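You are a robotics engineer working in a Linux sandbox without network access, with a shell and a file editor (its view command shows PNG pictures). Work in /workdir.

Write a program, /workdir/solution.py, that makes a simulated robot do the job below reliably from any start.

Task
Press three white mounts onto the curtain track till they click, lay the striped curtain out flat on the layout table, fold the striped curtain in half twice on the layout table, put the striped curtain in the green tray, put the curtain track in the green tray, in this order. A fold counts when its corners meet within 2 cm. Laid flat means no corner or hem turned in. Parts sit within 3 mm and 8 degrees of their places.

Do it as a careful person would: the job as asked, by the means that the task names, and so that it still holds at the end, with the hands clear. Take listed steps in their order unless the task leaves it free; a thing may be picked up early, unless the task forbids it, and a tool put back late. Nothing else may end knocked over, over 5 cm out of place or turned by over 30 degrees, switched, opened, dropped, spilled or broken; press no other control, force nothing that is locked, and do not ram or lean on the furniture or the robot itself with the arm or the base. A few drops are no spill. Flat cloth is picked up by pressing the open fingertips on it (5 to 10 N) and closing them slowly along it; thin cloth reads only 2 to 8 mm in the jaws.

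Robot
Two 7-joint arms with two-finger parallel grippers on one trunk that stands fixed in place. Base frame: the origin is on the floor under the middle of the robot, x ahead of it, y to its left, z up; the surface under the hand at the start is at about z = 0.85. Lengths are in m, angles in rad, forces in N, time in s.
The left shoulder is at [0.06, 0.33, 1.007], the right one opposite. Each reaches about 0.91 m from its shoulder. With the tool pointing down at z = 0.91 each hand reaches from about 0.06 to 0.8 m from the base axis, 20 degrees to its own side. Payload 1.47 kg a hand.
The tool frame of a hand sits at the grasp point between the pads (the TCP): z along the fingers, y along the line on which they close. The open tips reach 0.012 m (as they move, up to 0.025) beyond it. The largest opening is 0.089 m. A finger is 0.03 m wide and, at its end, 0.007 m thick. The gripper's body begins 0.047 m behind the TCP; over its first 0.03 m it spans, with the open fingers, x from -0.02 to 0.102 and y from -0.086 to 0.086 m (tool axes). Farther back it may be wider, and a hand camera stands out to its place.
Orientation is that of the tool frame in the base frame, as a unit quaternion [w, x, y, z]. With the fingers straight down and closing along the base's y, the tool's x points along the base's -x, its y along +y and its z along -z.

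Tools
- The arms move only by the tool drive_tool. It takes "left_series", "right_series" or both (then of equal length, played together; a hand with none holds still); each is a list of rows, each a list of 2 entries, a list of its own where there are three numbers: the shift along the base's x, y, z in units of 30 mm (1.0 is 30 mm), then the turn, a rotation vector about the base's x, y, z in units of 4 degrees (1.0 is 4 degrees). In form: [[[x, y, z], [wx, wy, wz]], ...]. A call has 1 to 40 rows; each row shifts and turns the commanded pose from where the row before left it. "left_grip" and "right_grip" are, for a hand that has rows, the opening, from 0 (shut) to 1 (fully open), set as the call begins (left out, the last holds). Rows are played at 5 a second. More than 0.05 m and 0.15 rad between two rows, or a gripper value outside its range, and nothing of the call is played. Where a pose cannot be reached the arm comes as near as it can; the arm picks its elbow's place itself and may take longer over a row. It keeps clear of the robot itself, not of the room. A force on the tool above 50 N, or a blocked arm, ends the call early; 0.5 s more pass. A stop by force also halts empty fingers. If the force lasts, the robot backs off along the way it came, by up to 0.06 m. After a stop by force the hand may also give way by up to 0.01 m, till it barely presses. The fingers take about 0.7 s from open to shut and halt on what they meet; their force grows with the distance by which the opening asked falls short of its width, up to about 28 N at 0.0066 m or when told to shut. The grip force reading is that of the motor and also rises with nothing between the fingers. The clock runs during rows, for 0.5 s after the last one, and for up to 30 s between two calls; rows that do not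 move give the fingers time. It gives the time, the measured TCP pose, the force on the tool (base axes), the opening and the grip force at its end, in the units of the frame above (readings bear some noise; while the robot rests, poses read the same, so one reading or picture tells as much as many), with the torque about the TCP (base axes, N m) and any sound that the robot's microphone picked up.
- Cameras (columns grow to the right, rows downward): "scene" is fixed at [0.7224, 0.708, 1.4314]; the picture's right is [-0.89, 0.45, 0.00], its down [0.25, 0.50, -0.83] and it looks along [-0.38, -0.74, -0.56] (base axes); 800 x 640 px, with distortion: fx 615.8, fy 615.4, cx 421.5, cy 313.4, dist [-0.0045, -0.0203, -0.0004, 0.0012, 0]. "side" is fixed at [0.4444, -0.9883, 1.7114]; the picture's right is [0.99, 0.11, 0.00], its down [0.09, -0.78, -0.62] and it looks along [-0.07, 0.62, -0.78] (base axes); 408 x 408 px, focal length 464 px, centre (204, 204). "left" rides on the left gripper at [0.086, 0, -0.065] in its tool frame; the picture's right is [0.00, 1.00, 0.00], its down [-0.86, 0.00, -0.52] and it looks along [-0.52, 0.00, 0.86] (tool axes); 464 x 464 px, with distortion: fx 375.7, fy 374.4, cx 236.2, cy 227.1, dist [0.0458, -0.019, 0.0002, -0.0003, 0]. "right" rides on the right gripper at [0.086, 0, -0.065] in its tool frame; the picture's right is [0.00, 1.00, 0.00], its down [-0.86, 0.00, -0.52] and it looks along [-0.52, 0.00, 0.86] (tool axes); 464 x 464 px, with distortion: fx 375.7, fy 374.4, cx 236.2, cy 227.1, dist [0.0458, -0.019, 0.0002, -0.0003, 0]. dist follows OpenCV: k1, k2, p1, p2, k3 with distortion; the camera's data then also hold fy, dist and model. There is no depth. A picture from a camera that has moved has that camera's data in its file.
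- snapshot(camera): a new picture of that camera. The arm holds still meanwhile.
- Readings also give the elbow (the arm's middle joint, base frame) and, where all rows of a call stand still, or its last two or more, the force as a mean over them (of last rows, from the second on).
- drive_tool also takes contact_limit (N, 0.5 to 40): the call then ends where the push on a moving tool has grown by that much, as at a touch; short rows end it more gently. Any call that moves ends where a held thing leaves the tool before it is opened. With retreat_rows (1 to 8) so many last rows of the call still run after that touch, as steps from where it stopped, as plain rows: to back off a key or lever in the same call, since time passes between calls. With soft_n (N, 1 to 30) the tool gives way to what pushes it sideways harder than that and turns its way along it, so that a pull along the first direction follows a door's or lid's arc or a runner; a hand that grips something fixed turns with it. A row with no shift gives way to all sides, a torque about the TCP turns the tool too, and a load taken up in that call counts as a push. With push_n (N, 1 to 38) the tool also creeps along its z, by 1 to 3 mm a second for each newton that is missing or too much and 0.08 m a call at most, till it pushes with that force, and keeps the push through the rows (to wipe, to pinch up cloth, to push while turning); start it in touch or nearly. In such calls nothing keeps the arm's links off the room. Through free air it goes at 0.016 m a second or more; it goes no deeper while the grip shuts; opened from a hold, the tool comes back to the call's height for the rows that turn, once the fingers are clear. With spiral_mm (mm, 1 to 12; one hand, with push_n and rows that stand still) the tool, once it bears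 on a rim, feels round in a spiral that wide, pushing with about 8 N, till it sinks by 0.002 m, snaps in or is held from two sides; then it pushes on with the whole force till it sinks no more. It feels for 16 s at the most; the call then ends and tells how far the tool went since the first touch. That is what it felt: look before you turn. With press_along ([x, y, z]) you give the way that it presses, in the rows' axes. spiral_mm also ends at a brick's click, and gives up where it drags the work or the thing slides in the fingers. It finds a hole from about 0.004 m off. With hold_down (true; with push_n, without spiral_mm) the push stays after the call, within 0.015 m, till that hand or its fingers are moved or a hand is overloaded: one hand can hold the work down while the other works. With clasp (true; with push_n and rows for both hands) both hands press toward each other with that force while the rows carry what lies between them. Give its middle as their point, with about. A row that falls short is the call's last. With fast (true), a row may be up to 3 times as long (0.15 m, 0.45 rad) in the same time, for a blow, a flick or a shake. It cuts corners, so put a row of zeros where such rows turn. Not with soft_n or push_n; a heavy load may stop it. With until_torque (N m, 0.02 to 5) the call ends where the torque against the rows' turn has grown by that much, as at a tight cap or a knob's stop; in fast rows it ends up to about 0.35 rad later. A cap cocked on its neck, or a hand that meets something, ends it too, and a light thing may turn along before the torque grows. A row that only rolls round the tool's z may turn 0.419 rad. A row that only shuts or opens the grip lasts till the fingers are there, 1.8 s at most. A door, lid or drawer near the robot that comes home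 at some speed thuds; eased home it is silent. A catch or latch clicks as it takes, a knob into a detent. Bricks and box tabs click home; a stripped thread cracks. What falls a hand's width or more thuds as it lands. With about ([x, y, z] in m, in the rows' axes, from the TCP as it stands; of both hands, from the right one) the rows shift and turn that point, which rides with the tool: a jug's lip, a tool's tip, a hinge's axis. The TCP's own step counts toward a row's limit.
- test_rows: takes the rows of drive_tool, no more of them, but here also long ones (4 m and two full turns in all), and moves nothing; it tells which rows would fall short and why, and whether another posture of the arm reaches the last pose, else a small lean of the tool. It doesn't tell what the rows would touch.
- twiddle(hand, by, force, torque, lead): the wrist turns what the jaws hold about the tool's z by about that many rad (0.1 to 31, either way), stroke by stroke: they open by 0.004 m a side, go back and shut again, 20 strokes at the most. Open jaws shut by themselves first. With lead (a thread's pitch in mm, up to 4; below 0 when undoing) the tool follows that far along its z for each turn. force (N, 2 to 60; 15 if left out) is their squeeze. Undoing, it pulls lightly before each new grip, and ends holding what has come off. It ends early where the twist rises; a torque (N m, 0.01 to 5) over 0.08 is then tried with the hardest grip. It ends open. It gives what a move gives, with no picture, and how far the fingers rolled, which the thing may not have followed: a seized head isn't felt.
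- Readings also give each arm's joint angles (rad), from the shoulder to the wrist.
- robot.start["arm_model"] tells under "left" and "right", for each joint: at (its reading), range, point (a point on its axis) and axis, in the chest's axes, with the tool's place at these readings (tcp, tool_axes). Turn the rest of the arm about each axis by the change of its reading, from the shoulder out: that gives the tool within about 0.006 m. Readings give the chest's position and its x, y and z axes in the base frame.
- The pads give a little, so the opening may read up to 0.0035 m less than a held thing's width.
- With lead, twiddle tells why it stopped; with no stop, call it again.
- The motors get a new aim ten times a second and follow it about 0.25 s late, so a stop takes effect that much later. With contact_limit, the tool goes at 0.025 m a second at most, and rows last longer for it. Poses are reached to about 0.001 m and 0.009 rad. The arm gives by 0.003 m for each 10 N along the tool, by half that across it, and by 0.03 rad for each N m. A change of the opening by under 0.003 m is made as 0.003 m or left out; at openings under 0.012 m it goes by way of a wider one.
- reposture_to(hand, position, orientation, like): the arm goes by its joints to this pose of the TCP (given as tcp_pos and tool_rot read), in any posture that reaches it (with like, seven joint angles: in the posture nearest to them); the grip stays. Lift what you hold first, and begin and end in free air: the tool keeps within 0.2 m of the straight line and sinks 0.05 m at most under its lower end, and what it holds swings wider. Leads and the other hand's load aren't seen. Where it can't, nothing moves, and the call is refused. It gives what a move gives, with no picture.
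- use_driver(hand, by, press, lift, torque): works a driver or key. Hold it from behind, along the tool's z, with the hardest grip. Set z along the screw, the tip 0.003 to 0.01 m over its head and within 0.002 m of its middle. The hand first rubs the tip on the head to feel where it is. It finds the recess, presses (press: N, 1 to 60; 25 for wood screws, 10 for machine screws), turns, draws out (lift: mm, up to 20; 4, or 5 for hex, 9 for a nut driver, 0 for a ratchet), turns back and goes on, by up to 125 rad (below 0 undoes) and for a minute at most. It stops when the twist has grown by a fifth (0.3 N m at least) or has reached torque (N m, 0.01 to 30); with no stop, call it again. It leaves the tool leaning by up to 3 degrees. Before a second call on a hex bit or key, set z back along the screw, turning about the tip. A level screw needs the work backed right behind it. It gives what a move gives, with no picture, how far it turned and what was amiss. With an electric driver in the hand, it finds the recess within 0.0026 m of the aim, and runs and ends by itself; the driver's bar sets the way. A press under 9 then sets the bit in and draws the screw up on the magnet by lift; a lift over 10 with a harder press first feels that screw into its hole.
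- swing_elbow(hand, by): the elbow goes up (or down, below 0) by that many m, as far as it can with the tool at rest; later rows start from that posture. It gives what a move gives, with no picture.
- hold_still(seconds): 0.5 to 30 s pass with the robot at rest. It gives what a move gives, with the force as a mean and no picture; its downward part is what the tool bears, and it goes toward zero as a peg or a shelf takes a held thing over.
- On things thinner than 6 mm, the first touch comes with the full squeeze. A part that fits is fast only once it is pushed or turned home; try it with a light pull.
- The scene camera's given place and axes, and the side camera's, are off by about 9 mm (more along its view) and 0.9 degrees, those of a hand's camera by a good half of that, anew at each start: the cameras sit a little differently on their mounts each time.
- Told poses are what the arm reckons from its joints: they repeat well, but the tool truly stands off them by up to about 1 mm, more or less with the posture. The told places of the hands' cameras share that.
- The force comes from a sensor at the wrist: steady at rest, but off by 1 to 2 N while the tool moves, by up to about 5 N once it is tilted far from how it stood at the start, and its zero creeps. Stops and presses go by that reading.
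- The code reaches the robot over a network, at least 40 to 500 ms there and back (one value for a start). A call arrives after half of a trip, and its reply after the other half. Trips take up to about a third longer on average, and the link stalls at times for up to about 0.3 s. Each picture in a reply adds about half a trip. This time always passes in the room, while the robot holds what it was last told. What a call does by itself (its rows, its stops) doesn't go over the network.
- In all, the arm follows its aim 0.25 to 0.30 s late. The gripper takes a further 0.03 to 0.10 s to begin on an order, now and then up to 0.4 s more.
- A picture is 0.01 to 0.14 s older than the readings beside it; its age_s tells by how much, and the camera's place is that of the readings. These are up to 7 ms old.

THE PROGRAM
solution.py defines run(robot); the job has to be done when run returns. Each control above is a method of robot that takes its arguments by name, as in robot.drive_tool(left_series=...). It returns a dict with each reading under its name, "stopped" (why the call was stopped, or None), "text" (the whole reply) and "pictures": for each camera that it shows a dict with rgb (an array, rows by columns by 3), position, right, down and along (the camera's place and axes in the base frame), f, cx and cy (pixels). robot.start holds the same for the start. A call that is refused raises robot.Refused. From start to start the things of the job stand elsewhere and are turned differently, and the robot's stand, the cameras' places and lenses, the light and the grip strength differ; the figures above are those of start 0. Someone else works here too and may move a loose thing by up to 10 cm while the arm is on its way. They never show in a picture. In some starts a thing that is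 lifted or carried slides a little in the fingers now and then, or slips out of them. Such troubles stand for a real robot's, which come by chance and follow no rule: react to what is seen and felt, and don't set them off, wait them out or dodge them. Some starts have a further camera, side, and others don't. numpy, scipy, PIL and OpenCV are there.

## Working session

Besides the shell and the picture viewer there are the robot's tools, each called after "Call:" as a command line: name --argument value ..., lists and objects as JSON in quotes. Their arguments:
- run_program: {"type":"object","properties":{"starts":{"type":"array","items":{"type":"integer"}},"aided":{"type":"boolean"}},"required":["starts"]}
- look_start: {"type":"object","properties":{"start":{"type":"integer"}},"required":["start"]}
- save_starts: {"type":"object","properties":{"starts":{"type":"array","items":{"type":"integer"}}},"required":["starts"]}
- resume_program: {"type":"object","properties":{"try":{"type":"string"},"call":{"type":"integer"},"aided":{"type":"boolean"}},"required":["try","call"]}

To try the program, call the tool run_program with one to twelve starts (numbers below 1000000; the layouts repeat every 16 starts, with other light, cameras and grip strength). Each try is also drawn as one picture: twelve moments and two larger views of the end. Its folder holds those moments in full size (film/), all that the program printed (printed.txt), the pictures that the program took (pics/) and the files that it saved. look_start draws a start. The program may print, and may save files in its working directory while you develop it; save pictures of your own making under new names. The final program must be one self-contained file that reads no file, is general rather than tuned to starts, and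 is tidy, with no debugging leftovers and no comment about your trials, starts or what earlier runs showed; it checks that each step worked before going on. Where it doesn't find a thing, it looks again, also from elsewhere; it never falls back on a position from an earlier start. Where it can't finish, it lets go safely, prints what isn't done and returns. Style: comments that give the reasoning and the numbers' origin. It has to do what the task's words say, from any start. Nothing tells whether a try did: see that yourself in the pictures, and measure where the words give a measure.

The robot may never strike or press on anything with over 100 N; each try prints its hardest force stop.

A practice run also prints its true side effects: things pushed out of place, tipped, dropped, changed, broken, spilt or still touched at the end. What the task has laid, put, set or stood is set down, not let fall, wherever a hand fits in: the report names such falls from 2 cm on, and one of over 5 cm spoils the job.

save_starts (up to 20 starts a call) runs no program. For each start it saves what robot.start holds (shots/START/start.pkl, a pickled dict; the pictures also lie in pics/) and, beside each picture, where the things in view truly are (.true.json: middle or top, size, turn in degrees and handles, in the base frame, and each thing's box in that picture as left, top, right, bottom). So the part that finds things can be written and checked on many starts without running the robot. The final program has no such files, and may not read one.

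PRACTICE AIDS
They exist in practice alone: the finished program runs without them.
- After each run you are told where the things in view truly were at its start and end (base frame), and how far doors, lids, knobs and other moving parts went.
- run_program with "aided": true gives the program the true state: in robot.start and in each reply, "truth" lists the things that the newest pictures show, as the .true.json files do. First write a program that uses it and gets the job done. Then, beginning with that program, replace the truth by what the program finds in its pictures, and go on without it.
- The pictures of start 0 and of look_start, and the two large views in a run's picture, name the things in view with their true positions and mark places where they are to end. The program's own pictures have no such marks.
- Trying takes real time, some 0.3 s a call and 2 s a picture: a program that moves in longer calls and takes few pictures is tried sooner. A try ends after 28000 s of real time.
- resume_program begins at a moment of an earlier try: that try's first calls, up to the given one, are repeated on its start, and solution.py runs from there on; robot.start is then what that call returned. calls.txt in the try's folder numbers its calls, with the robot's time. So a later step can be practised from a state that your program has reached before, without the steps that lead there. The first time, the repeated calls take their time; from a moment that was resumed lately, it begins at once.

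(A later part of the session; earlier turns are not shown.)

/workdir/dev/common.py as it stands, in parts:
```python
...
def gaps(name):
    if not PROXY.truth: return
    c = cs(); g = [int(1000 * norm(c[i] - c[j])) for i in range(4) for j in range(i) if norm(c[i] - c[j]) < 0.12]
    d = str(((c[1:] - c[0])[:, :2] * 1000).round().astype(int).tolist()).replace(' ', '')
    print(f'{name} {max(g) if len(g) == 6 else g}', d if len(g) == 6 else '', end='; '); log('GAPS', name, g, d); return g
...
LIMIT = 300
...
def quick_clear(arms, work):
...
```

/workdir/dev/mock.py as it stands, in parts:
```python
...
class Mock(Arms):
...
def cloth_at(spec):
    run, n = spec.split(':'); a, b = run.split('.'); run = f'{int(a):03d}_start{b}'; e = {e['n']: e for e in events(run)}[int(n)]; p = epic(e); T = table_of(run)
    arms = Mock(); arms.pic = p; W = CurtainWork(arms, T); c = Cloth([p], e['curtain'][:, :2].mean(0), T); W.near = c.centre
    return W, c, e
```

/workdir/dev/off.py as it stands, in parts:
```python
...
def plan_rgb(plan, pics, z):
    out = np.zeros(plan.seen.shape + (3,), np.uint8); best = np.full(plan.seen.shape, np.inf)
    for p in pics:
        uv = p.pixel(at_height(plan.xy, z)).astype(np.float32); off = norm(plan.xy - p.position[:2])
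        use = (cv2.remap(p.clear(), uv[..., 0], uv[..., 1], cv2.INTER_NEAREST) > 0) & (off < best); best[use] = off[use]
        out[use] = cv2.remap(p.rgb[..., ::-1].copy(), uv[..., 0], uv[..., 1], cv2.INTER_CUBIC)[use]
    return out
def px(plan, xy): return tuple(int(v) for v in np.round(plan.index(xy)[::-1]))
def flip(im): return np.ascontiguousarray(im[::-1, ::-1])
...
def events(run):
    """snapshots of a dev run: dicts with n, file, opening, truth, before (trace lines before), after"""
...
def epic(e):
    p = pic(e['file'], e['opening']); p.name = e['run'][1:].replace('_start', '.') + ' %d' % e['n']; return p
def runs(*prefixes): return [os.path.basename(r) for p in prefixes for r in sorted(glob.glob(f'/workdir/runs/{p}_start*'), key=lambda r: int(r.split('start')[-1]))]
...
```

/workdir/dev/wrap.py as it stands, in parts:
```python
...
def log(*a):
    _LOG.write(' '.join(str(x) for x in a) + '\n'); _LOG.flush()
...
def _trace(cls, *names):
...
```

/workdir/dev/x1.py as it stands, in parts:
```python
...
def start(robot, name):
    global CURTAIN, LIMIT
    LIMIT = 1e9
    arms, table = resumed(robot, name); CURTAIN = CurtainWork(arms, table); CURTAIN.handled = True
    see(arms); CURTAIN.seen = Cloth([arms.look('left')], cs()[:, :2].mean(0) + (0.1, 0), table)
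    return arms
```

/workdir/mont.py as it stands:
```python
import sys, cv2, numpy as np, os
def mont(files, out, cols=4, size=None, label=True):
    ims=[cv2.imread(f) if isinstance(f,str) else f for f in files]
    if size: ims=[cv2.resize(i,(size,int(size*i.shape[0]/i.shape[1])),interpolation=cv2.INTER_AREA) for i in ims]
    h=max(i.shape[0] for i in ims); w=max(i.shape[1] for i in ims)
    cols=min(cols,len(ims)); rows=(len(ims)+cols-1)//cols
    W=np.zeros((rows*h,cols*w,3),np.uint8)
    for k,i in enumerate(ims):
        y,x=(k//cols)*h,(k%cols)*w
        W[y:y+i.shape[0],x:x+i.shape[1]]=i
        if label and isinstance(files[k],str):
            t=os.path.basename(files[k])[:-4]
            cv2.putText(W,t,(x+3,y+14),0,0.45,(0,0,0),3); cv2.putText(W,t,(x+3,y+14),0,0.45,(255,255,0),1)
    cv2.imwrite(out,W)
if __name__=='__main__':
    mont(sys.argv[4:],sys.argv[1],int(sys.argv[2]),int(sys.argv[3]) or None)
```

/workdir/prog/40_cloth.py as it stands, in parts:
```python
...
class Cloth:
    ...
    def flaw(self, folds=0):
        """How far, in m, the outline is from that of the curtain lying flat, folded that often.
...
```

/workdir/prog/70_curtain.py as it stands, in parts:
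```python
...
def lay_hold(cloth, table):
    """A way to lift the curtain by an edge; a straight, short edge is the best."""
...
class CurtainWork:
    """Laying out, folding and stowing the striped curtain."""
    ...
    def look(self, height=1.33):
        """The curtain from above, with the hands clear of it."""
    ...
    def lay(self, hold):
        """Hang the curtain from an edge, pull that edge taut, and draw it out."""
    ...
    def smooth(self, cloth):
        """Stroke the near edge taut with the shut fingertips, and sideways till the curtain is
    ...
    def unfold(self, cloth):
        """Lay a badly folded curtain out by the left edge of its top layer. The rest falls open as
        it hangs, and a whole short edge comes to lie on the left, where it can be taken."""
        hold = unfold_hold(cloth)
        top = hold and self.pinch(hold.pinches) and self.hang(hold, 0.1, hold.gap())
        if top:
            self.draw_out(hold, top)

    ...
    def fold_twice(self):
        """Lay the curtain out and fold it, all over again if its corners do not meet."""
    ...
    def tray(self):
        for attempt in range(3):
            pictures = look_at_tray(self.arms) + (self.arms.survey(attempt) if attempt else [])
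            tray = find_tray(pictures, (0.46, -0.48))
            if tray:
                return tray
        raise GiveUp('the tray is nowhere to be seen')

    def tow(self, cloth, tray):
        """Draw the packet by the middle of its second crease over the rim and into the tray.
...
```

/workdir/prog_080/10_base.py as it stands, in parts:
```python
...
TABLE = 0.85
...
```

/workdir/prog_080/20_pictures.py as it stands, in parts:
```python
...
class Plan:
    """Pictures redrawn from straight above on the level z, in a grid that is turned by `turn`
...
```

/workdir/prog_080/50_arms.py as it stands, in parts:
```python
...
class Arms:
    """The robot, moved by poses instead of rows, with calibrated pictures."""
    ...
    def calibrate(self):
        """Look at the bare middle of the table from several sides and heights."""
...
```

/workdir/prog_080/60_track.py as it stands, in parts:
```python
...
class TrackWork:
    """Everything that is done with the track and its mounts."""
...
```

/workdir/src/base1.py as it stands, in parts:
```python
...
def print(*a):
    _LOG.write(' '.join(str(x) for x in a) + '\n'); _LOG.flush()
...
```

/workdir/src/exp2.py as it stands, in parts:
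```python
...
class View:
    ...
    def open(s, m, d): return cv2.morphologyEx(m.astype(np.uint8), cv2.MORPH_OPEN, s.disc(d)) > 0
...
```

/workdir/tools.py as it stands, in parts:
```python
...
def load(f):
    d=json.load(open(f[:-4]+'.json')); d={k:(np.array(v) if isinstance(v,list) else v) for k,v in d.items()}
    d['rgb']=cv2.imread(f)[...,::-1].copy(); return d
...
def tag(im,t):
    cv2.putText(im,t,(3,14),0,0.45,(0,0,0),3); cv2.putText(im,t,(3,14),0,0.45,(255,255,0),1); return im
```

```bash
cd /workdir; python3 - <<'E'
import pickle, numpy as np
d = pickle.load(open('shots/0/start.pkl', 'rb'))
m = d['arm_model']['right']
print(m if not isinstance(m, dict) else {k: (v if k != 'joints' else [j['range'] for j in v]) for k, v in m.items()})
E
grep -h -A1 "drive l[0-9]* r[0-9]* {} .*gf2[0-9].*gf2" runs/080_start*/log.txt | grep '   J' | sed 's/.*r \[\([^]]*\)\].*/\1/' | awk -F, '{print $7}' | sort -n | uniq -c | head -5;  grep -h -A1 "drive l[0-9]* r[0-9]* {} .*gf2[0-9].*gf2" runs/080_start*/log.txt | grep '   J' | sed 's/.*r \[\([^]]*\)\].*/\1/' | awk -F, '{print $7}' | sort -n | uniq -c | tail -5
```

```text
{'at': [1.16745, -0.50841, -0.45064, 1.91131, -0.21852, 1.69629, -2.40053], 'range': [[-3.05433, 3.05433], [-2.02458, 2.05949], [-3.05433, 3.05433], [-0.05236, 3.15905], [-3.05433, 3.05433], [-1.65806, 3.10669], [-3.05433, 3.05433]], 'point': [[0.06, -0.33, 0.0], [0.06, -0.33, 0.0], [0.004, -0.4612, 0.2559], [0.0413, -0.4322, 0.2789], [0.2964, -0.2211, 0.3957], [0.2964, -0.2211, 0.3957], [0.3525, -0.1703, 0.2984]], 'axis': [[0.0, 0.0, 1.0], [-0.9198, 0.3924, 0.0], [-0.191, -0.4478, 0.8735], [-0.6787, 0.7031, 0.212], [0.7322, 0.6702, 0.1214], [-0.6749, 0.7379, -0.0033], [-0.0005, -0.005, -1.0]], 'slides': [False, False, False, False, False, False, False], 'tcp':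 [0.3524, -0.171, 0.1486], 'tool_axes': [[-1.0, 0.0003, 0.0005], [0.0003, 1.0, -0.005], [-0.0005, -0.005, -1.0]]}
      2  -0.6
      8  -0.5
     10  -0.4
      1  0.2
      3  0.3
      1  2.1
      3  2.2
      1  2.3
      3  2.4
      2  2.6
```

```bash
cd /workdir; sed -i 's/self.hang(hold, 0.1, hold.gap())/self.hang(hold, 0.04, hold.gap())/' prog/70_curtain.py; cat > dev/var29.py <<'E'
exec(open('/workdir/dev/common.py').read())
_meet = CurtainWork.corners_meet
def corners_meet(self, attempt):
    log('> checked', 2); packet = self.look(1.08); gaps('F2'); f = packet.flaw(2); print('fl%.1f t%d' % (1000 * f, PROXY.clock), end='; ')
    return packet if attempt and f < (0.007, 0.008, 0.01, 0.013)[min(attempt, 3)] else None
CurtainWork.corners_meet = corners_meet
_first = CurtainWork.first_fold
def first_fold(self, cloth):
    tl = cloth.plan.xy[cloth.tape][:, 1].mean() > cloth.centre[1]
    cloth = _first(self, cloth); gaps(' TL F1' if tl else ' F1'); return cloth
CurtainWork.first_fold = first_fold
_unfold = CurtainWork.unfold
def unfold(self, cloth):
    print('U', end=''); _unfold(self, cloth)
CurtainWork.unfold = unfold
_trace(CurtainWork, 'smooth')
def run(robot):
    global LIMIT
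    arms = Arms(robot); arms.calibrate(); work = TrackWork(arms); LIMIT = 130
    try:
        curtain = CurtainWork(arms, quick_clear(arms, work)); print('t%d;' % PROXY.clock, end=' '); LIMIT = 470
        d = dict(curtain.table.__dict__); d['plan'] = dict(d['plan'].__dict__)
        import pickle; pickle.dump((arms.errors, d), open('state.pkl', 'wb'))
        cloth = curtain.fold_twice()
        curtain.tow(cloth, curtain.tray()); gaps('tray'); print('t%d' % PROXY.clock)
    except GiveUp as t: print('Not done', t)
    except Late: return print('late')
E
dev/build.sh dev/var29.py; cd dev; python3 - <<'E'
from mock import *
_m = Mock.move
Mock.move = lambda s, paths, opening=None, **k: (print('open', opening) if opening is not None else 0, _m(s, paths, None, **k))[1]
W, c, e = cloth_at('76.65:87'); W.arms.width = lambda h: 0.0035; W.look = lambda *a: c
print(e['curtain']); W.smooth(c); c.flaw = lambda f: 1; W.first_fold(c)
import re
n = [e['n'] for e in events('076_start65') if e['stage'] == 'look']; print(n)
W, c, e = cloth_at('76.65:%d' % n[1]); W.arms.width = lambda h: 0.0035; print(e['curtain']); W.lay(lay_hold(c, W.table))
E
```

```text
[[ 0.668  0.097  0.851]
 [ 0.264  0.099  0.851]
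 [ 0.255 -0.229  0.858]
 [ 0.666 -0.232  0.855]]
open 0
 l [321, 374, 1073] yaw 3.13 room 2.97 0.283 r [319, -399, 1073] yaw -3.15 room 2.89 0.281 
 l [304, 223, 1019] yaw 3.12 room 2.75 0.327 r [298, -298, 1019] yaw -3.16 room 2.99 0.342 
 l [286, 71, 965] yaw 3.11 room 2.32 0.312 r [277, -197, 965] yaw -3.18 room 2.56 0.377 
 l [286, 71, 945] yaw 3.11 room 2.32 0.323 r [277, -197, 945] yaw -3.18 room 2.56 0.392 
 l [286, 71, 879] yaw 3.11 room 2.32 0.356 r [277, -197, 879] yaw -3.18 room 2.56 0.434 
 l [288, 119, 879] yaw 3.11 room 2.43 0.386 r [278, -167, 879] yaw -3.18 room 2.47 0.419 
 l [288, 119, 965] yaw 3.11 room 2.43 0.337 r [278, -167, 965] yaw -3.18 room 2.47 0.365 
open {'left': 0.037, 'right': 0.037}
 l [324, 112, 965] yaw 3.43 room 2.17 0.313 r [315, -175, 965] yaw -3.49 room 2.25 0.347 
 l [395, 99, 965] yaw 4.06 room 1.62 0.259 r [389, -193, 965] yaw -4.11 room 1.78 0.302 
 l [466, 85, 965] yaw 4.70 room 1.04 0.201 r [462, -210, 965] yaw -4.73 room 1.27 0.249 
 l [466, 85, 945] yaw 4.70 room 1.04 0.210 r [462, -210, 945] yaw -4.73 room 1.27 0.259 
 l [466, 85, 879] yaw 4.70 room 1.04 0.233 r [462, -210, 879] yaw -4.73 room 1.27 0.285 
open {'left': 0.027749999999999997, 'right': 0.027749999999999997}
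 l [466, 85, 879] yaw 4.70 room 1.04 0.233 r [462, -210, 879] yaw -4.73 room 1.27 0.285 
open {'left': 0.0185, 'right': 0.0185}
 l [466, 85, 879] yaw 4.70 room 1.04 0.233 r [462, -210, 879] yaw -4.73 room 1.27 0.285 
open {'left': 0.00925, 'right': 0.00925}
 l [466, 85, 879] yaw 4.70 room 1.04 0.233 r [462, -210, 879] yaw -4.73 room 1.27 0.285 
open {'left': 0.0, 'right': 0.0}
 l [466, 85, 879] yaw 4.70 room 1.04 0.233 r [462, -210, 879] yaw -4.73 room 1.27 0.285 
 l [466, 85, 887] yaw 4.70 room 1.04 0.231 r [462, -210, 887] yaw -4.73 room 1.27 0.283 
 l [466, 85, 1090] yaw 4.70 room 1.04 0.131 r [462, -210, 1090] yaw -4.73 room 1.27 0.172 
 l [389, 100, 1090] yaw 4.70 room 0.97 0.186 r [386, -194, 1090] yaw -4.72 room 1.16 0.218 
 l [312, 116, 1090] yaw 4.71 room 0.87 0.232 r [310, -179, 1090] yaw -4.72 room 1.02 0.255 
 l [234, 132, 1090] yaw 4.71 room 0.72 0.269 r [233, -163, 1090] yaw -4.72 room 0.80 0.280 
 l [157, 147, 1090] yaw 4.71 room 0.49 0.294 r [157, -147, 1090] yaw -4.71 room 0.49 0.294 
 l [157, 147, 1090] yaw 4.71 room 0.49 0.294 r [157, -147, 1090] yaw -4.71 room 0.49 0.294 
 l [157, 147, 1090] yaw 4.71 room 0.49 0.294 r [157, -147, 1090] yaw -4.71 room 0.49 0.294 
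 l [157, 147, 1020] yaw 4.71 room 0.49 0.358 r [157, -147, 1020] yaw -4.71 room 0.49 0.358 
 l [207, 147, 1020] yaw 4.71 room 0.68 0.344 r [207, -147, 1020] yaw -4.71 room 0.68 0.344 
 l [462, 147, 889] yaw 4.71 room 1.14 0.261 r [462, -147, 889] yaw -4.71 room 1.14 0.261 
open 0.025
 l [462, 147, 965] yaw 4.71 room 1.14 0.230 r [462, -147, 965] yaw -4.71 room 1.14 0.230 
[49, 63, 65, 87, 95, 111, 127]
[[ 0.329  0.184  0.851]
 [ 0.322  0.049  0.85 ]
 [ 0.441 -0.205  0.851]
 [ 0.619  0.029  0.851]]
open {'left': 0.04, 'right': 0.04}
 l [331, 394, 1073] yaw 3.24 room 3.01 0.276 r [380, -355, 1073] yaw -3.44 room 2.93 0.251 
 l [334, 282, 1019] yaw 3.44 room 2.67 0.321 r [480, -165, 1019] yaw -4.02 room 1.89 0.193 
 l [336, 170, 965] yaw 3.64 room 2.12 0.331 r [580, 25, 965] yaw -4.61 room 1.07 0.059 
 l [336, 170, 945] yaw 3.64 room 2.12 0.343 r [580, 25, 945] yaw -4.61 room 1.07 0.065 
 l [336, 170, 879] yaw 3.64 room 2.12 0.378 r [580, 25, 879] yaw -4.61 room 1.07 0.083 
open {'left': 0.03, 'right': 0.03}
 l [339, 166, 879] yaw 3.64 room 2.11 0.374 r [575, 24, 879] yaw -4.61 room 1.07 0.087 
open {'left': 0.02, 'right': 0.02}
 l [341, 162, 879] yaw 3.64 room 2.10 0.371 r [570, 24, 879] yaw -4.61 room 1.06 0.091 
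open {'left': 0.01, 'right': 0.01}
 l [344, 157, 879] yaw 3.64 room 2.09 0.367 r [565, 23, 879] yaw -4.61 room 1.06 0.096 
open {'left': 0.0, 'right': 0.0}
 l [346, 153, 879] yaw 3.64 room 2.08 0.363 r [560, 23, 879] yaw -4.61 room 1.06 0.100 
 l [346, 153, 887] yaw 3.64 room 2.08 0.359 r [560, 23, 887] yaw -4.61 room 1.06 0.098 
 l [346, 153, 950] yaw 3.64 room 2.08 0.327 r [560, 23, 950] yaw -4.61 room 1.06 0.080 
 l [318, 152, 1018] yaw 3.13 room 2.55 0.299 r [495, -21, 1012] yaw -4.64 room 1.03 0.126 
 l [299, 150, 1086] yaw 2.61 room 3.03 0.254 r [422, -62, 1074] yaw -4.66 room 0.98 0.160 
 l [284, 139, 1154] yaw 2.09 room 2.80 0.199 r [343, -95, 1137] yaw -4.69 room 0.90 0.172 
 l [267, 119, 1222] yaw 1.57 room 2.36 0.138 r [267, -119, 1199] yaw -4.71 room 0.78 0.158 
 l [157, 119, 1282] yaw 1.57 room 2.71 0.104 r [157, -119, 1259] yaw -4.71 room 0.43 0.126 
 l [157, 135, 1282] yaw 1.57 room 2.68 0.108 r [157, -135, 1259] yaw -4.71 room 0.46 0.130 
 l [157, 133, 1282] yaw 1.57 room 2.68 0.108 r [157, -133, 1259] yaw -4.71 room 0.46 0.130 
 l [157, 133, 1212] yaw 1.57 room 2.68 0.175 r [157, -133, 1189] yaw -4.71 room 0.46 0.197 
 l [391, 109, 953] yaw 1.99 room 2.58 0.274 r [374, -157, 937] yaw -5.05 room 0.73 0.316 
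 l [634, 85, 895] yaw 2.41 room 2.81 0.085 r [611, -181, 895] yaw -5.39 room 0.63 0.136 
 l [634, 85, 879] yaw 2.41 room 2.81 0.088 r [611, -181, 879] yaw -5.39 room 0.63 0.140 
open {'left': 0.0198, 'right': 0.0198}
 l [641, 93, 879] yaw 2.41 room 2.79 0.085 r [619, -188, 879] yaw -5.39 room 0.64 0.135 
open {'left': 0.0402, 'right': 0.0402}
 l [648, 100, 879] yaw 2.41 room 2.78 0.082 r [627, -194, 879] yaw -5.39 room 0.65 0.129 
open {'left': 0.06, 'right': 0.06}
 l [654, 108, 879] yaw 2.41 room 2.76 0.078 r [634, -200, 879] yaw -5.39 room 0.67 0.123 
 l [654, 108, 965] yaw 2.41 room 2.76 0.054 r [634, -200, 965] yaw -5.39 room 0.67 0.097 
```

Call:
run_program --starts '[56,58,61,62,63,65,66,36,40,45,46,49]' --aided true

```text
start 56: the program ran to its end; ended at 472 s after 259 calls; force stops 0; side effects: kit mount1 is still touched; kit mount2 is still touched; kit curtain is still touched; picture: runs/081_start56/film.png
truly, at the start (base frame, m): curtain track middle [0.549, 0.208, 0.86], turned -5.0 degrees; track mount middle [0.752, 0.315, 0.861], turned 127.0 degrees; track mount middle [0.633, 0.29, 0.861], turned -108.0 degrees; track mount middle [0.592, 0.111, 0.861], turned -16.0 degrees; striped curtain middle [0.42, 0.405, 0.865], its own corners [[0.398, 0.516, 0.851], [0.312, 0.409, 0.858], [0.529, 0.345, 0.851], [0.506, 0.499, 0.851]], 29% lying open; layout table top [0.49, 0.0, 0.85], turned -90.0 degrees; green tray top [0.435, -0.38, 0.854], turned -90.0 degrees
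truly, at the end (base frame, m): curtain track middle [0.701, -0.41, 0.86], turned -90.0 degrees; track mount middle [0.752, 0.315, 0.861], turned 127.0 degrees; track mount middle [0.138, 0.113, 0.751], turned -122.0 degrees; track mount middle [0.132, 0.135, 0.751], turned 13.0 degrees; striped curtain middle [0.324, 0.071, 0.856], its own corners [[0.218, -0.049, 0.851], [0.55, 0.081, 0.859], [0.263, 0.075, 0.851], [0.159, 0.11, 0.799]], 42% lying open; layout table top [0.49, 0.0, 0.85], turned -90.0 degrees; green tray top [0.435, -0.38, 0.854], turned -90.0 degrees; kit tray middle [0.435, -0.38, 0.867], turned -90.0 degrees; fabric swatch middle [0.9, 0.062, 0.852], its own corners [[0.8, 0.111, 0.851], [0.801, 0.111, 0.854], [1.0, 0.106, 0.853], [0.999, 0.108, 0.851]], 52% lying open; fabric swatch middle [0.9, -0.178, 0.852], its own corners [[0.8, -0.129, 0.851], [0.801, -0.129, 0.854], [1.0, -0.134, 0.853], [0.999, -0.132, 0.851]], 51% lying open; fabric swatch middle [0.9, 0.302, 0.852], its own corners [[0.8, 0.351, 0.851], [0.801, 0.351, 0.854], [1.0, 0.346, 0.853], [0.999, 0.348, 0.851]], 52% lying open; fabric swatch middle [0.9, -0.418, 0.852], its own corners [[0.8, -0.369, 0.851], [0.801, -0.369, 0.854], [1.0, -0.374, 0.853], [0.999, -0.372, 0.851]], 51% lying open
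t94; dlu F1 [7, 8] ; uF2 19 [[-8,-13],[-14,-4],[-6,1]]; fl7.6 t275; Uulusluslulate

start 58: the program ran to its end; ended at 473 s after 275 calls; force stops 0; side effects: kit mount0 on the floor; picture: runs/081_start58/film.png
truly, at the start (base frame, m): curtain track middle [0.658, -0.145, 0.86], turned -166.0 degrees; track mount middle [0.698, 0.057, 0.861], turned -150.0 degrees; track mount middle [0.616, 0.248, 0.861], turned 143.0 degrees; track mount middle [0.574, -0.012, 0.861], turned -86.0 degrees; striped curtain middle [0.457, 0.256, 0.868], its own corners [[0.441, 0.374, 0.851], [0.349, 0.249, 0.851], [0.572, 0.192, 0.851], [0.522, 0.348, 0.851]], 26% lying open; layout table top [0.54, -0.1, 0.85], turned -90.0 degrees; green tray top [0.485, -0.48, 0.854], turned -90.0 degrees
truly, at the end (base frame, m): curtain track middle [0.74, -0.406, 0.86], turned -90.0 degrees; track mount middle [0.316, 0.0, 0.011], turned -129.0 degrees; track mount middle [0.191, 0.099, 0.057], turned 150.0 degrees; track mount middle [0.192, -0.099, 0.057], turned -69.0 degrees; striped curtain middle [0.433, 0.035, 0.857], its own corners [[0.558, -0.076, 0.851], [0.546, -0.107, 0.851], [0.489, 0.2, 0.859], [0.421, 0.111, 0.851]], 41% lying open; layout table top [0.54, -0.1, 0.85], turned -90.0 degrees; green tray top [0.485, -0.48, 0.854], turned -90.0 degrees; kit tray middle [0.485, -0.48, 0.867], turned -90.0 degrees
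t76; dlu F1 [3, 7] ; F2 14 [[1,-2],[13,-7],[13,4]]; fl6.8 t221; Uudsdsdlusluslate

start 61: the program ran to its end; ended at 472 s after 261 calls; force stops 0; side effects: kit mount1 is still touched; picture: runs/081_start61/film.png
truly, at the start (base frame, m): curtain track middle [0.63, -0.111, 0.86], turned 27.0 degrees; track mount middle [0.654, 0.393, 0.861], turned -122.0 degrees; track mount middle [0.686, 0.185, 0.861], turned 41.0 degrees; track mount middle [0.76, 0.304, 0.861], turned -19.0 degrees; striped curtain middle [0.378, 0.294, 0.868], its own corners [[0.379, 0.395, 0.851], [0.265, 0.29, 0.851], [0.478, 0.177, 0.851], [0.447, 0.368, 0.851]], 25% lying open; layout table top [0.49, -0.1, 0.85], turned -90.0 degrees; green tray top [0.435, -0.48, 0.854], turned -90.0 degrees
truly, at the end (base frame, m): curtain track middle [0.701, -0.41, 0.86], turned 90.0 degrees; track mount middle [0.654, 0.393, 0.861], turned -122.0 degrees; track mount middle [0.14, 0.1, 0.751], turned 41.0 degrees; track mount middle [0.76, 0.304, 0.861], turned -19.0 degrees; striped curtain middle [0.514, -0.074, 0.858], its own corners [[0.32, 0.068, 0.851], [0.45, -0.174, 0.851], [0.593, -0.11, 0.866], [0.641, 0.093, 0.862]], 63% lying open; layout table top [0.49, -0.1, 0.85], turned -90.0 degrees; green tray top [0.435, -0.48, 0.854], turned -90.0 degrees; kit tray middle [0.435, -0.48, 0.867], turned -90.0 degrees; lining carpet piece middle [0.502, -0.782, 0.851], its own corners [[0.38, -0.657, 0.854], [0.375, -0.895, 0.851], [0.616, -0.902, 0.852], [0.621, -0.663, 0.851]], 100% lying open
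t58; dlu F1 [3, 2] ; F2 9 [[-3,-3],[-6,-6],[-1,2]]; fl5.1 t209; Uuluslusluslulate

start 62: the program ran to its end; ended at 435 s after 236 calls; force stops 0; side effects: kit mount0 on the floor; picture: runs/081_start62/film.png
truly, at the start (base frame, m): curtain track middle [0.514, 0.087, 0.86], turned 142.0 degrees; track mount middle [0.774, 0.117, 0.861], turned -28.0 degrees; track mount middle [0.689, 0.384, 0.861], turned 57.0 degrees; track mount middle [0.637, -0.196, 0.861], turned -41.0 degrees; striped curtain middle [0.47, 0.355, 0.865], its own corners [[0.448, 0.466, 0.851], [0.362, 0.359, 0.858], [0.579, 0.295, 0.851], [0.556, 0.449, 0.851]], 29% lying open; layout table top [0.54, -0.05, 0.85], turned -90.0 degrees; green tray top [0.485, -0.43, 0.854], turned -90.0 degrees
truly, at the end (base frame, m): curtain track middle [0.741, -0.41, 0.86], turned 90.0 degrees; track mount middle [0.221, -0.082, 0.011], turned 50.0 degrees; track mount middle [0.689, 0.384, 0.861], turned 57.0 degrees; track mount middle [0.193, -0.1, 0.057], turned -42.0 degrees; striped curtain middle [0.482, -0.474, 0.857], its own corners [[0.378, -0.403, 0.855], [0.388, -0.397, 0.855], [0.383, -0.397, 0.855], [0.378, -0.4, 0.86]], 25% lying open; layout table top [0.54, -0.05, 0.85], turned -90.0 degrees; green tray top [0.485, -0.43, 0.854], turned -90.0 degrees; kit tray middle [0.485, -0.43, 0.867], turned -90.0 degrees; lining carpet piece middle [0.552, -0.732, 0.851], its own corners [[0.43, -0.607, 0.854], [0.425, -0.845, 0.851], [0.666, -0.852, 0.852], [0.671, -0.613, 0.851]], 100% lying open; van curtain middle [0.48, 0.699, 0.851], its own corners [[0.317, 0.909, 0.851], [0.317, 0.505, 0.851], [0.635, 0.497, 0.851], [0.634, 0.899, 0.851]],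 100% lying open
t71; dlu F1 [5, 4] ; F2 14 [[0,-1],[-9,-8],[-1,4]]; fl6.6 t242; Uulu TL F1 [3, 4] ; F2 13 [[9,10],[5,11],[1,7]]; fl5.9 t405; tray 11 [[10,6],[5,6],[0,3]]; t434

start 63: the program ran to its end; ended at 470 s after 267 calls; force stops 0; side effects: kit mount1 is still touched; kit mount2 is still touched; picture: runs/081_start63/film.png
truly, at the start (base frame, m): curtain track middle [0.63, 0.068, 0.86], turned -92.0 degrees; track mount middle [0.695, 0.218, 0.861], turned -51.0 degrees; track mount middle [0.566, 0.225, 0.861], turned 143.0 degrees; track mount middle [0.678, -0.032, 0.861], turned 105.0 degrees; striped curtain middle [0.42, 0.405, 0.865], its own corners [[0.398, 0.516, 0.851], [0.312, 0.409, 0.858], [0.529, 0.345, 0.851], [0.506, 0.499, 0.851]], 29% lying open; layout table top [0.49, 0.0, 0.85], turned -90.0 degrees; green tray top [0.435, -0.38, 0.854], turned -90.0 degrees; kit tray middle [0.435, -0.38, 0.867], turned -90.0 degrees; lining carpet piece middle [0.502, -0.682, 0.851], its own corners [[0.38, -0.557, 0.854], [0.375, -0.795, 0.851], [0.616, -0.802, 0.852], [0.621, -0.563, 0.851]], 100% lying open
truly, at the end (base frame, m): curtain track middle [0.699, -0.412, 0.86], turned -90.0 degrees; track mount middle [0.694, 0.155, 0.861], turned -53.0 degrees; track mount middle [0.131, 0.059, 0.751], turned -173.0 degrees; track mount middle [0.141, -0.101, 0.751], turned 121.0 degrees; striped curtain middle [0.371, 0.005, 0.852], its own corners [[0.269, -0.158, 0.859], [0.272, -0.156, 0.851], [0.277, 0.174, 0.856], [0.278, 0.163, 0.863]], 49% lying open; layout table top [0.49, 0.0, 0.85], turned -90.0 degrees; green tray top [0.435, -0.38, 0.854], turned -90.0 degrees; kit tray middle [0.435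, -0.38, 0.867], turned -90.0 degrees
t81; dlu F1 [13, 6] ; F2 17 [[3,-2],[-7,-7],[0,-3]]; fl4.8 t236; Uuluslulu TL F1 [9, 11] ; ulate

start 65: the program ran to its end; ended at 473 s after 250 calls; force stops 0; side effects: kit mount2 on the floor; picture: runs/081_start65/film.png
truly, at the start (base frame, m): curtain track middle [0.598, 0.0, 0.86], turned -118.0 degrees; track mount middle [0.696, 0.197, 0.861], turned -83.0 degrees; track mount middle [0.638, 0.317, 0.861], turned 95.0 degrees; track mount middle [0.628, 0.263, 0.861], turned -121.0 degrees; striped curtain middle [0.42, 0.329, 0.865], its own corners [[0.405, 0.436, 0.851], [0.309, 0.327, 0.851], [0.538, 0.25, 0.851], [0.475, 0.412, 0.854]], 27% lying open; layout table top [0.49, -0.05, 0.85], turned -90.0 degrees; green tray top [0.435, -0.43, 0.854], turned -90.0 degrees
truly, at the end (base frame, m): curtain track middle [0.7, -0.411, 0.86], turned -90.0 degrees; track mount middle [0.766, 0.207, 0.861], turned -76.0 degrees; track mount middle [0.639, 0.318, 0.861], turned 96.0 degrees; track mount middle [0.669, 0.159, 0.011], turned -167.0 degrees; striped curtain middle [0.516, -0.049, 0.86], its own corners [[0.658, -0.202, 0.851], [0.396, -0.042, 0.852], [0.65, 0.091, 0.858], [0.415, -0.095, 0.856]], 36% lying open; layout table top [0.49, -0.05, 0.85], turned -90.0 degrees; green tray top [0.435, -0.43, 0.854], turned -90.0 degrees; van curtain middle [0.43, 0.699, 0.851], its own corners [[0.267, 0.909, 0.851], [0.267, 0.505, 0.851], [0.585, 0.497, 0.851], [0.584, 0.899, 0.851]], 100% lying open; fabric swatch middle [0.9, 0.012, 0.852], its own corners [[0.8, 0.061, 0.851], [0.801, 0.061, 0.854], [1.0, 0.056, 0.853], [0.999, 0.058, 0.851]], 52% lying open; kit tray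 middle [0.435, -0.43, 0.867], turned -90.0 degrees; fabric swatch middle [0.9, -0.228, 0.852], its own corners [[0.8, -0.179, 0.851], [0.801, -0.179, 0.854], [1.0, -0.184, 0.853], [0.999, -0.182, 0.851]], 51% lying open
t76; dlu F1 [5, 9] ; F2 9 [[4,-2],[-1,-6],[2,3]]; fl3.3 t229; Uululuslusluslate

start 66: the program ran to its end; ended at 472 s after 271 calls; force stops 0; side effects: kit mount1 is still touched; kit mount2 is still touched; picture: runs/081_start66/film.png
truly, at the start (base frame, m): curtain track middle [0.623, -0.159, 0.86], turned 87.0 degrees; track mount middle [0.613, 0.039, 0.861], turned 8.0 degrees; track mount middle [0.697, -0.12, 0.861], turned -12.0 degrees; track mount middle [0.51, 0.138, 0.861], turned -68.0 degrees; striped curtain middle [0.315, 0.329, 0.869], its own corners [[0.294, 0.44, 0.851], [0.204, 0.316, 0.852], [0.415, 0.228, 0.851], [0.408, 0.413, 0.851]], 24% lying open; layout table top [0.44, -0.05, 0.85], turned -90.0 degrees; green tray top [0.385, -0.43, 0.854], turned -90.0 degrees; kit tray middle [0.385, -0.43, 0.867], turned -90.0 degrees
truly, at the end (base frame, m): curtain track middle [0.641, -0.408, 0.86], turned 90.0 degrees; track mount middle [0.666, 0.02, 0.861], turned -11.0 degrees; track mount middle [0.123, -0.1, 0.751], turned -32.0 degrees; track mount middle [0.122, 0.099, 0.751], turned -49.0 degrees; striped curtain middle [0.352, 0.036, 0.858], its own corners [[0.359, 0.043, 0.851], [0.306, -0.058, 0.851], [0.378, 0.075, 0.851], [0.394, 0.091, 0.851]], 20% lying open; layout table top [0.44, -0.05, 0.85], turned -90.0 degrees; green tray top [0.366, -0.444, 0.854], turned -89.0 degrees; kit tray middle [0.366, -0.444, 0.867], turned -89.0 degrees; lining carpet piece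 middle [0.452, -0.732, 0.851], its own corners [[0.33, -0.607, 0.854], [0.325, -0.845, 0.851], [0.566, -0.852, 0.852], [0.571, -0.613, 0.851]], 100% lying open; fabric swatch middle [0.85, 0.012, 0.852], its own corners [[0.75, 0.061, 0.851], [0.751, 0.061, 0.854], [0.95, 0.056, 0.853], [0.949, 0.058, 0.851]], 52% lying open
t84; dlu F1 [2, 3] ; F2 18 [[-4,-2],[6,-9],[14,4]]; fl8.8 t233; Uudsdsdsdsdsdlate

start 36: the program ran to its end; ended at 473 s after 241 calls; force stops 0; side effects: kit mount0 is still touched; picture: runs/081_start36/film.png
truly, at the start (base frame, m): curtain track middle [0.606, -0.048, 0.86], turned 77.0 degrees; track mount middle [0.706, 0.279, 0.861], turned 180.0 degrees; track mount middle [0.688, 0.232, 0.861], turned -23.0 degrees; track mount middle [0.594, 0.386, 0.861], turned -6.0 degrees; striped curtain middle [0.42, 0.305, 0.865], its own corners [[0.398, 0.416, 0.851], [0.312, 0.309, 0.858], [0.529, 0.245, 0.851], [0.506, 0.399, 0.851]], 29% lying open; layout table top [0.49, -0.1, 0.85], turned -90.0 degrees; green tray top [0.435, -0.48, 0.854], turned -90.0 degrees
truly, at the end (base frame, m): curtain track middle [0.7, -0.41, 0.86], turned 90.0 degrees; track mount middle [0.146, 0.101, 0.751], turned 160.0 degrees; track mount middle [0.145, 0.099, 0.773], turned -41.0 degrees; track mount middle [0.594, 0.386, 0.861], turned -6.0 degrees; striped curtain middle [0.385, -0.05, 0.853], its own corners [[0.295, 0.022, 0.851], [0.296, 0.023, 0.851], [0.275, 0.027, 0.853], [0.274, 0.03, 0.854]], 28% lying open; layout table top [0.49, -0.1, 0.85], turned -90.0 degrees; green tray top [0.435, -0.48, 0.854], turned -90.0 degrees; kit tray middle [0.435, -0.48, 0.867], turned -90.0 degrees; lining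 carpet piece middle [0.502, -0.782, 0.851], its own corners [[0.38, -0.657, 0.854], [0.375, -0.895, 0.851], [0.616, -0.902, 0.852], [0.621, -0.663, 0.851]], 100% lying open
t78; dlu F1 [5, 3] ; uF2 26 [[-7,-11],[13,-3],[14,5]]; fl18.1 t297; Uulu TL F1 [1, 3] ; late

start 40: the program ran to its end; ended at 471 s after 287 calls; force stops 0; side effects: kit mount1 is still touched; kit curtain is still touched; picture: runs/081_start40/film.png
truly, at the start (base frame, m): curtain track middle [0.549, 0.208, 0.86], turned -5.0 degrees; track mount middle [0.752, 0.315, 0.861], turned 127.0 degrees; track mount middle [0.633, 0.29, 0.861], turned -108.0 degrees; track mount middle [0.592, 0.111, 0.861], turned -16.0 degrees; striped curtain middle [0.42, 0.405, 0.865], its own corners [[0.398, 0.516, 0.851], [0.312, 0.409, 0.858], [0.529, 0.345, 0.851], [0.506, 0.499, 0.851]], 29% lying open; layout table top [0.49, 0.0, 0.85], turned -90.0 degrees; green tray top [0.435, -0.38, 0.854], turned -90.0 degrees; van curtain middle [0.43, 0.749, 0.851], its own corners [[0.267, 0.959, 0.851], [0.267, 0.555, 0.851], [0.585, 0.547, 0.851], [0.584, 0.949, 0.851]], 100% lying open; kit tray middle [0.435, -0.38, 0.867], turned -90.0 degrees
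truly, at the end (base frame, m): curtain track middle [0.7, -0.411, 0.86], turned -90.0 degrees; track mount middle [0.752, 0.315, 0.861], turned 127.0 degrees; track mount middle [0.142, 0.099, 0.751], turned -102.0 degrees; track mount middle [0.142, 0.099, 0.773], turned -19.0 degrees; striped curtain middle [0.369, 0.006, 0.852], its own corners [[0.261, -0.143, 0.851], [0.265, -0.147, 0.851], [0.281, 0.172, 0.851], [0.286, 0.159, 0.867]], 47% lying open; layout table top [0.49, 0.0, 0.85], turned -90.0 degrees; green tray top [0.435, -0.38, 0.854], turned -90.0 degrees; kit tray middle [0.435, -0.38, 0.867], turned -90.0 degrees; fabric swatch middle [0.9, 0.062, 0.852], its own corners [[0.8, 0.111, 0.851], [0.801, 0.111, 0.854], [1.0, 0.106, 0.853], [0.999, 0.108, 0.851]], 52% lying open
t69; dlu F1 [10, 4] ; uuF2 20 [[-5,-16],[-7,-10],[-12,-17]]; fl9.5 t266; Uululu TL F1 [5, 19] ; ulate

start 45: the program ran to its end; ended at 471 s after 264 calls; force stops 0; side effects: kit curtain is still touched; picture: runs/081_start45/film.png
truly, at the start (base frame, m): curtain track middle [0.63, -0.111, 0.86], turned 27.0 degrees; track mount middle [0.654, 0.393, 0.861], turned -122.0 degrees; track mount middle [0.686, 0.185, 0.861], turned 41.0 degrees; track mount middle [0.76, 0.304, 0.861], turned -19.0 degrees; striped curtain middle [0.378, 0.294, 0.868], its own corners [[0.379, 0.395, 0.851], [0.265, 0.29, 0.851], [0.478, 0.177, 0.851], [0.447, 0.368, 0.851]], 25% lying open; layout table top [0.49, -0.1, 0.85], turned -90.0 degrees; green tray top [0.435, -0.48, 0.854], turned -90.0 degrees
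truly, at the end (base frame, m): curtain track middle [0.699, -0.411, 0.86], turned 90.0 degrees; track mount middle [0.654, 0.393, 0.861], turned -122.0 degrees; track mount middle [0.743, 0.259, 0.861], turned 39.0 degrees; track mount middle [0.76, 0.304, 0.861], turned -19.0 degrees; striped curtain middle [0.376, 0.004, 0.852], its own corners [[0.279, 0.171, 0.851], [0.278, 0.162, 0.854], [0.278, -0.154, 0.857], [0.277, -0.155, 0.851]], 49% lying open; layout table top [0.49, -0.1, 0.85], turned -90.0 degrees; green tray top [0.435, -0.48, 0.854], turned -90.0 degrees; fabric swatch middle [0.9, -0.038, 0.852], its own corners [[0.8, 0.011, 0.851], [0.801, 0.011, 0.854], [1.0, 0.006, 0.853], [0.999, 0.008, 0.851]], 52% lying open
t62; dlu F1 [5, 11] ; F2 12 [[-1,-2],[-8,-7],[0,3]]; fl5.3 t214; Uulusluslu F1 [9, 6] ; late

start 46: the program ran to its end; ended at 474 s after 279 calls; force stops 0; side effects: kit mount2 on the floor; kit curtain is still touched; picture: runs/081_start46/film.png
truly, at the start (base frame, m): curtain track middle [0.514, 0.087, 0.86], turned 142.0 degrees; track mount middle [0.774, 0.117, 0.861], turned -28.0 degrees; track mount middle [0.689, 0.384, 0.861], turned 57.0 degrees; track mount middle [0.637, -0.196, 0.861], turned -41.0 degrees; striped curtain middle [0.47, 0.355, 0.865], its own corners [[0.448, 0.466, 0.851], [0.362, 0.359, 0.858], [0.579, 0.295, 0.851], [0.556, 0.449, 0.851]], 29% lying open; layout table top [0.54, -0.05, 0.85], turned -90.0 degrees; green tray top [0.485, -0.43, 0.854], turned -90.0 degrees; kit tray middle [0.485, -0.43, 0.867], turned -90.0 degrees
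truly, at the end (base frame, m): curtain track middle [0.74, -0.41, 0.86], turned 90.0 degrees; track mount middle [0.193, 0.099, 0.057], turned -26.0 degrees; track mount middle [0.689, 0.384, 0.861], turned 57.0 degrees; track mount middle [0.662, -0.169, 0.011], turned 102.0 degrees; striped curtain middle [0.204, -0.003, 0.969], its own corners [[0.218, 0.152, 0.882], [0.197, 0.162, 0.872], [0.195, -0.169, 0.872], [0.208, -0.167, 0.872]], 7% lying open; layout table top [0.54, -0.05, 0.85], turned -90.0 degrees; green tray top [0.485, -0.43, 0.854], turned -90.0 degrees
t64; dlu F1 [5, 5] ; F2 17 [[2,-1],[-14,-5],[-7,3]]; fl9.5 t212; Uulu TL F1 [3, 4] ; F2 21 [[4,9],[16,9],[18,11]]; fl17.3 t367; Uululate

start 49: the program ran to its end; ended at 471 s after 218 calls; force stops 0; side effects: kit mount0 is still touched; kit mount2 is still touched; kit curtain is still touched; picture: runs/081_start49/film.png
truly, at the start (base frame, m): curtain track middle [0.598, 0.0, 0.86], turned -118.0 degrees; track mount middle [0.696, 0.197, 0.861], turned -83.0 degrees; track mount middle [0.638, 0.317, 0.861], turned 95.0 degrees; track mount middle [0.628, 0.263, 0.861], turned -121.0 degrees; striped curtain middle [0.42, 0.329, 0.865], its own corners [[0.405, 0.436, 0.851], [0.309, 0.327, 0.851], [0.538, 0.25, 0.851], [0.475, 0.412, 0.854]], 27% lying open; layout table top [0.49, -0.05, 0.85], turned -90.0 degrees; green tray top [0.435, -0.43, 0.854], turned -90.0 degrees
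truly, at the end (base frame, m): curtain track middle [0.701, -0.41, 0.86], turned -90.0 degrees; track mount middle [0.145, 0.115, 0.751], turned -40.0 degrees; track mount middle [0.62, 0.309, 0.861], turned 175.0 degrees; track mount middle [0.146, 0.166, 0.751], turned 106.0 degrees; striped curtain middle [0.152, -0.115, 0.927], its own corners [[0.091, -0.126, 0.82], [0.173, -0.17, 0.797], [0.157, -0.137, 1.125], [0.164, -0.117, 1.1]], 9% lying open; layout table top [0.49, -0.05, 0.85], turned -90.0 degrees; green tray top [0.435, -0.43, 0.854], turned -90.0 degrees
t91; dlu F1 [3, 9] ; F2 13 [[-2,-1],[-5,-6],[2,5]]; fl4.5 t275; Uululusllate
```

```bash
cd /workdir/dev; python3 fa.py 081; cat w3.py | head -40; ls *.py | tr '\n' ' '
```

```text
081.56  n2 S 128 135 M 137 136 o 49 in  8 far 134 131 w  3.5  3.1
081.40  n2 S 129 138 M 131 134 o 49 in 11 far 140 136 w  2.7  3.2
081.40  n3 S 129 139 M 132 137 o 52 in 10 far 142 137 w  3.2  3.2 hang 136 154 140 152 lat  -3   3  -6   7 max 20
081.36  n2 S 136 140 M 141 135 o 49 in 12 far 144 140 w  3.6  2.9 hang 138 151 156 152 lat -14  -5   8  10 max 26
081.56  n1 S 138 142 M 144 144 o 47 in 11 far 145 143 w  2.0  2.3
081.40  n4 S 138 146 M 147 143 o 47 in  7 far 144 141 w  2.0  3.2
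081.46  n1 S 138 142 M 144 148 o 47 in 12 far 146 142 w  4.0  3.6 hang 152 155 158 154 lat   4   4  -2  -7 max 17
081.62  n1 S 138 141 M 145 143 o 47 in 12 far 146 142 w  3.2  3.2
081.45  n1 S 139 142 M 146 142 o 47 in 10 far 145 142 w  4.8  3.6 hang 148 152 158 152 lat  -2   4   2  -4 max 12
081.63  n1 S 139 144 M 143 146 o 47 in 11 far 145 141 w  3.2  4.0 hang 148 153 150 149 lat   0   1   3  -3 max 17
081.40  n1 S 139 147 M 142 144 o 47 in 10 far 146 141 w  2.0  2.7
081.65  n1 S 140 145 M 144 141 o 47 in 13 far 147 142 w  3.5  3.5 hang 150 154 156 152 lat   1  -3   0   1 max 9
081.46  n2 S 140 139 M 148 145 o 47 in 12 far 147 145 w  3.6  3.2 hang 154 153 154 152 lat   5   5  -5  -6 max 21
081.63  n2 S 140 147 M 141 145 o 47 in  8 far 145 139 w  2.5  4.0
081.61  n1 S 141 142 M 144 144 o 47 in 12 far 145 144 w  4.0  3.1 hang 149 155 156 153 lat  -4   4   2  -3 max 9
081.58  n1 S 142 143 M 144 141 o 47 in 11 far 144 140 w  3.5  4.8 hang 149 153 155 150 lat  -6  -8   4  10 max 14
081.49  n1 S 142 141 M 144 142 o 48 in 12 far 146 142 w  3.6  2.7 hang 146 152 155 151 lat  -2   2   2  -2 max 13
081.36  n1 S 143 146 M 142 142 o 48 in 11 far 144 141 w  2.9  3.2
081.66  n1 S 143 142 M 143 141 o 47 in 10 far 144 143 w  3.9  3.1 hang 151 155 161 153 lat  -8  -6   9   6 max 18
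081.62  n2 S 144 142 M 144 143 o 47 in 11 far 144 142 w  3.6  4.4 hang 145 150 149 145 lat  -4   2   6  -4 max 13
081.36  n3 S 144 144 M 143 142 o 47 in 10 far 145 140 w  3.2  3.2 hang 150 148 149 151 lat -14 -13  12  16 max 23
# time course of corners through the last lay and F1
import sys, re, ast, glob, numpy as np
np.set_printoptions(legacy='1.25')
I = lambda v: str(np.round(v).astype(int).tolist()).replace(' ', '')
for run in sys.argv[1:]:
  for f in sorted(glob.glob(f'/workdir/runs/{run}*/log.txt')):
    print(f.split('/')[-2]); on = False; last = None; cur = {}
    for l in open(f):
        if l.startswith('> lay '): on = True
        if l.startswith('> lay\n'): on = True
        if l.startswith('GAPS F1'): break
        if not on: continue
        if l.startswith('>'): print(l.strip()[:40])
        if l.startswith('['): cur = {h: (np.array(ast.literal_eval(p)) * 1000, ast.literal_eval(F), float(w) * 1000) for h, p, F, w in re.findall(r'\| ([lr]) (\[[^\]]*\]) F(\[[^\]]*\]) w([\d.]+)', l)}
        if l.startswith('   T curtain'):
            c = np.array(ast.literal_eval(l[l.index('[['):l.index(']]') + 2])) * 1000
            if last is None or abs(c - last).max() > 2.5: print('   ', *[I(x) for x in c], '|', *[h + I(v[0]) for h, v in cur.items()]); last = c
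cal_test.py cl.py common.py cv.py cz.py f1c.py f2.py f3.py f4.py f5.py f6.py f7.py f8.py f9.py fa.py folds.py g1.py g2.py g3.py hang.py hang2.py hov.py jaw.py last.py lastpics.py ls.py mk_state.py mock.py off.py p1.py pk.py pk2.py pk3.py pm.py rp.py rv.py sc.py stages.py t1.py t10.py t11.py t12.py t13.py t14.py t15.py t16.py t17.py t18.py t19.py t2.py t20.py t21.py t22.py t23.py t24.py t25.py t26.py t27.py t28.py t29.py t3.py t30.py t31.py t32.py t33.py t34.py t35.py t36.py t37.py t38.py t39.py t4.py t40.py t41.py t42.py t43.py t44.py t45.py t46.py t47.py t48.py t49.py t5.py t50.py t6.py t7.py t8.py t9.py tr.py var1.py var10.py var11.py var12.py var13.py var14.py var15.py var16.py var17.py var18.py var19.py var2.py var20.py var21.py var22.py var23.py var24.py var25.py var26.py var27.py var28.py var29.py var3.py var4.py var5.py var6.py var7.py var8.py var9.py w1.py w2.py w3.py w4.py w5.py w6.py wrap.py x1.py x_tmp.py z.py 
```

```bash
cd /workdir/dev; cat > lv.py <<'E'
# lv.py run... : all looks after the first unfold, one row a run
from off import *
ims = []; W = 200; N = 7
for run in runs(*sys.argv[1:]) if '_' not in sys.argv[1] else sys.argv[1:]:
    ev = events(run); i = [k for k, e in enumerate(ev) if any(a.startswith('> unfold') for a in e['after'])]
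    if not i: continue
    sel = [e for e in ev[i[0] + 1:] if e['stage'] == 'look'][:N]; row = []
    for e in sel:
        p = epic(e); c = e['curtain'][:, :2].mean(0)
        pl = Plan([p], TABLE + 0.005, 0.56 / W, (0.44, 0), 0.28); im = plan_rgb(pl, [p], TABLE + 0.005)
        for q, col in zip(e['curtain'], [(255, 0, 0), (0, 255, 0), (255, 0, 255), (255, 255, 0)]): cv2.circle(im, px(pl, q[:2]), 2, col, -1)
        nxt = [a.split()[1] for a in e['after'] if a.startswith('>')]
        row.append(tag(flip(im), p.name + ' ' + (nxt[0] if nxt else '')))
    ims += row + [np.zeros_like(row[0])] * (N - len(row))
mont(ims, '/workdir/view/m.png', N)
E
python3 lv.py 081_start56 081_start58 081_start61 081_start62 081_start63 081_start65; cp ../view/m.png ../view/m1.png; python3 lv.py 081_start66 081_start36 081_start40 081_start45 081_start46 081_start49
```

```text
(no output)
```

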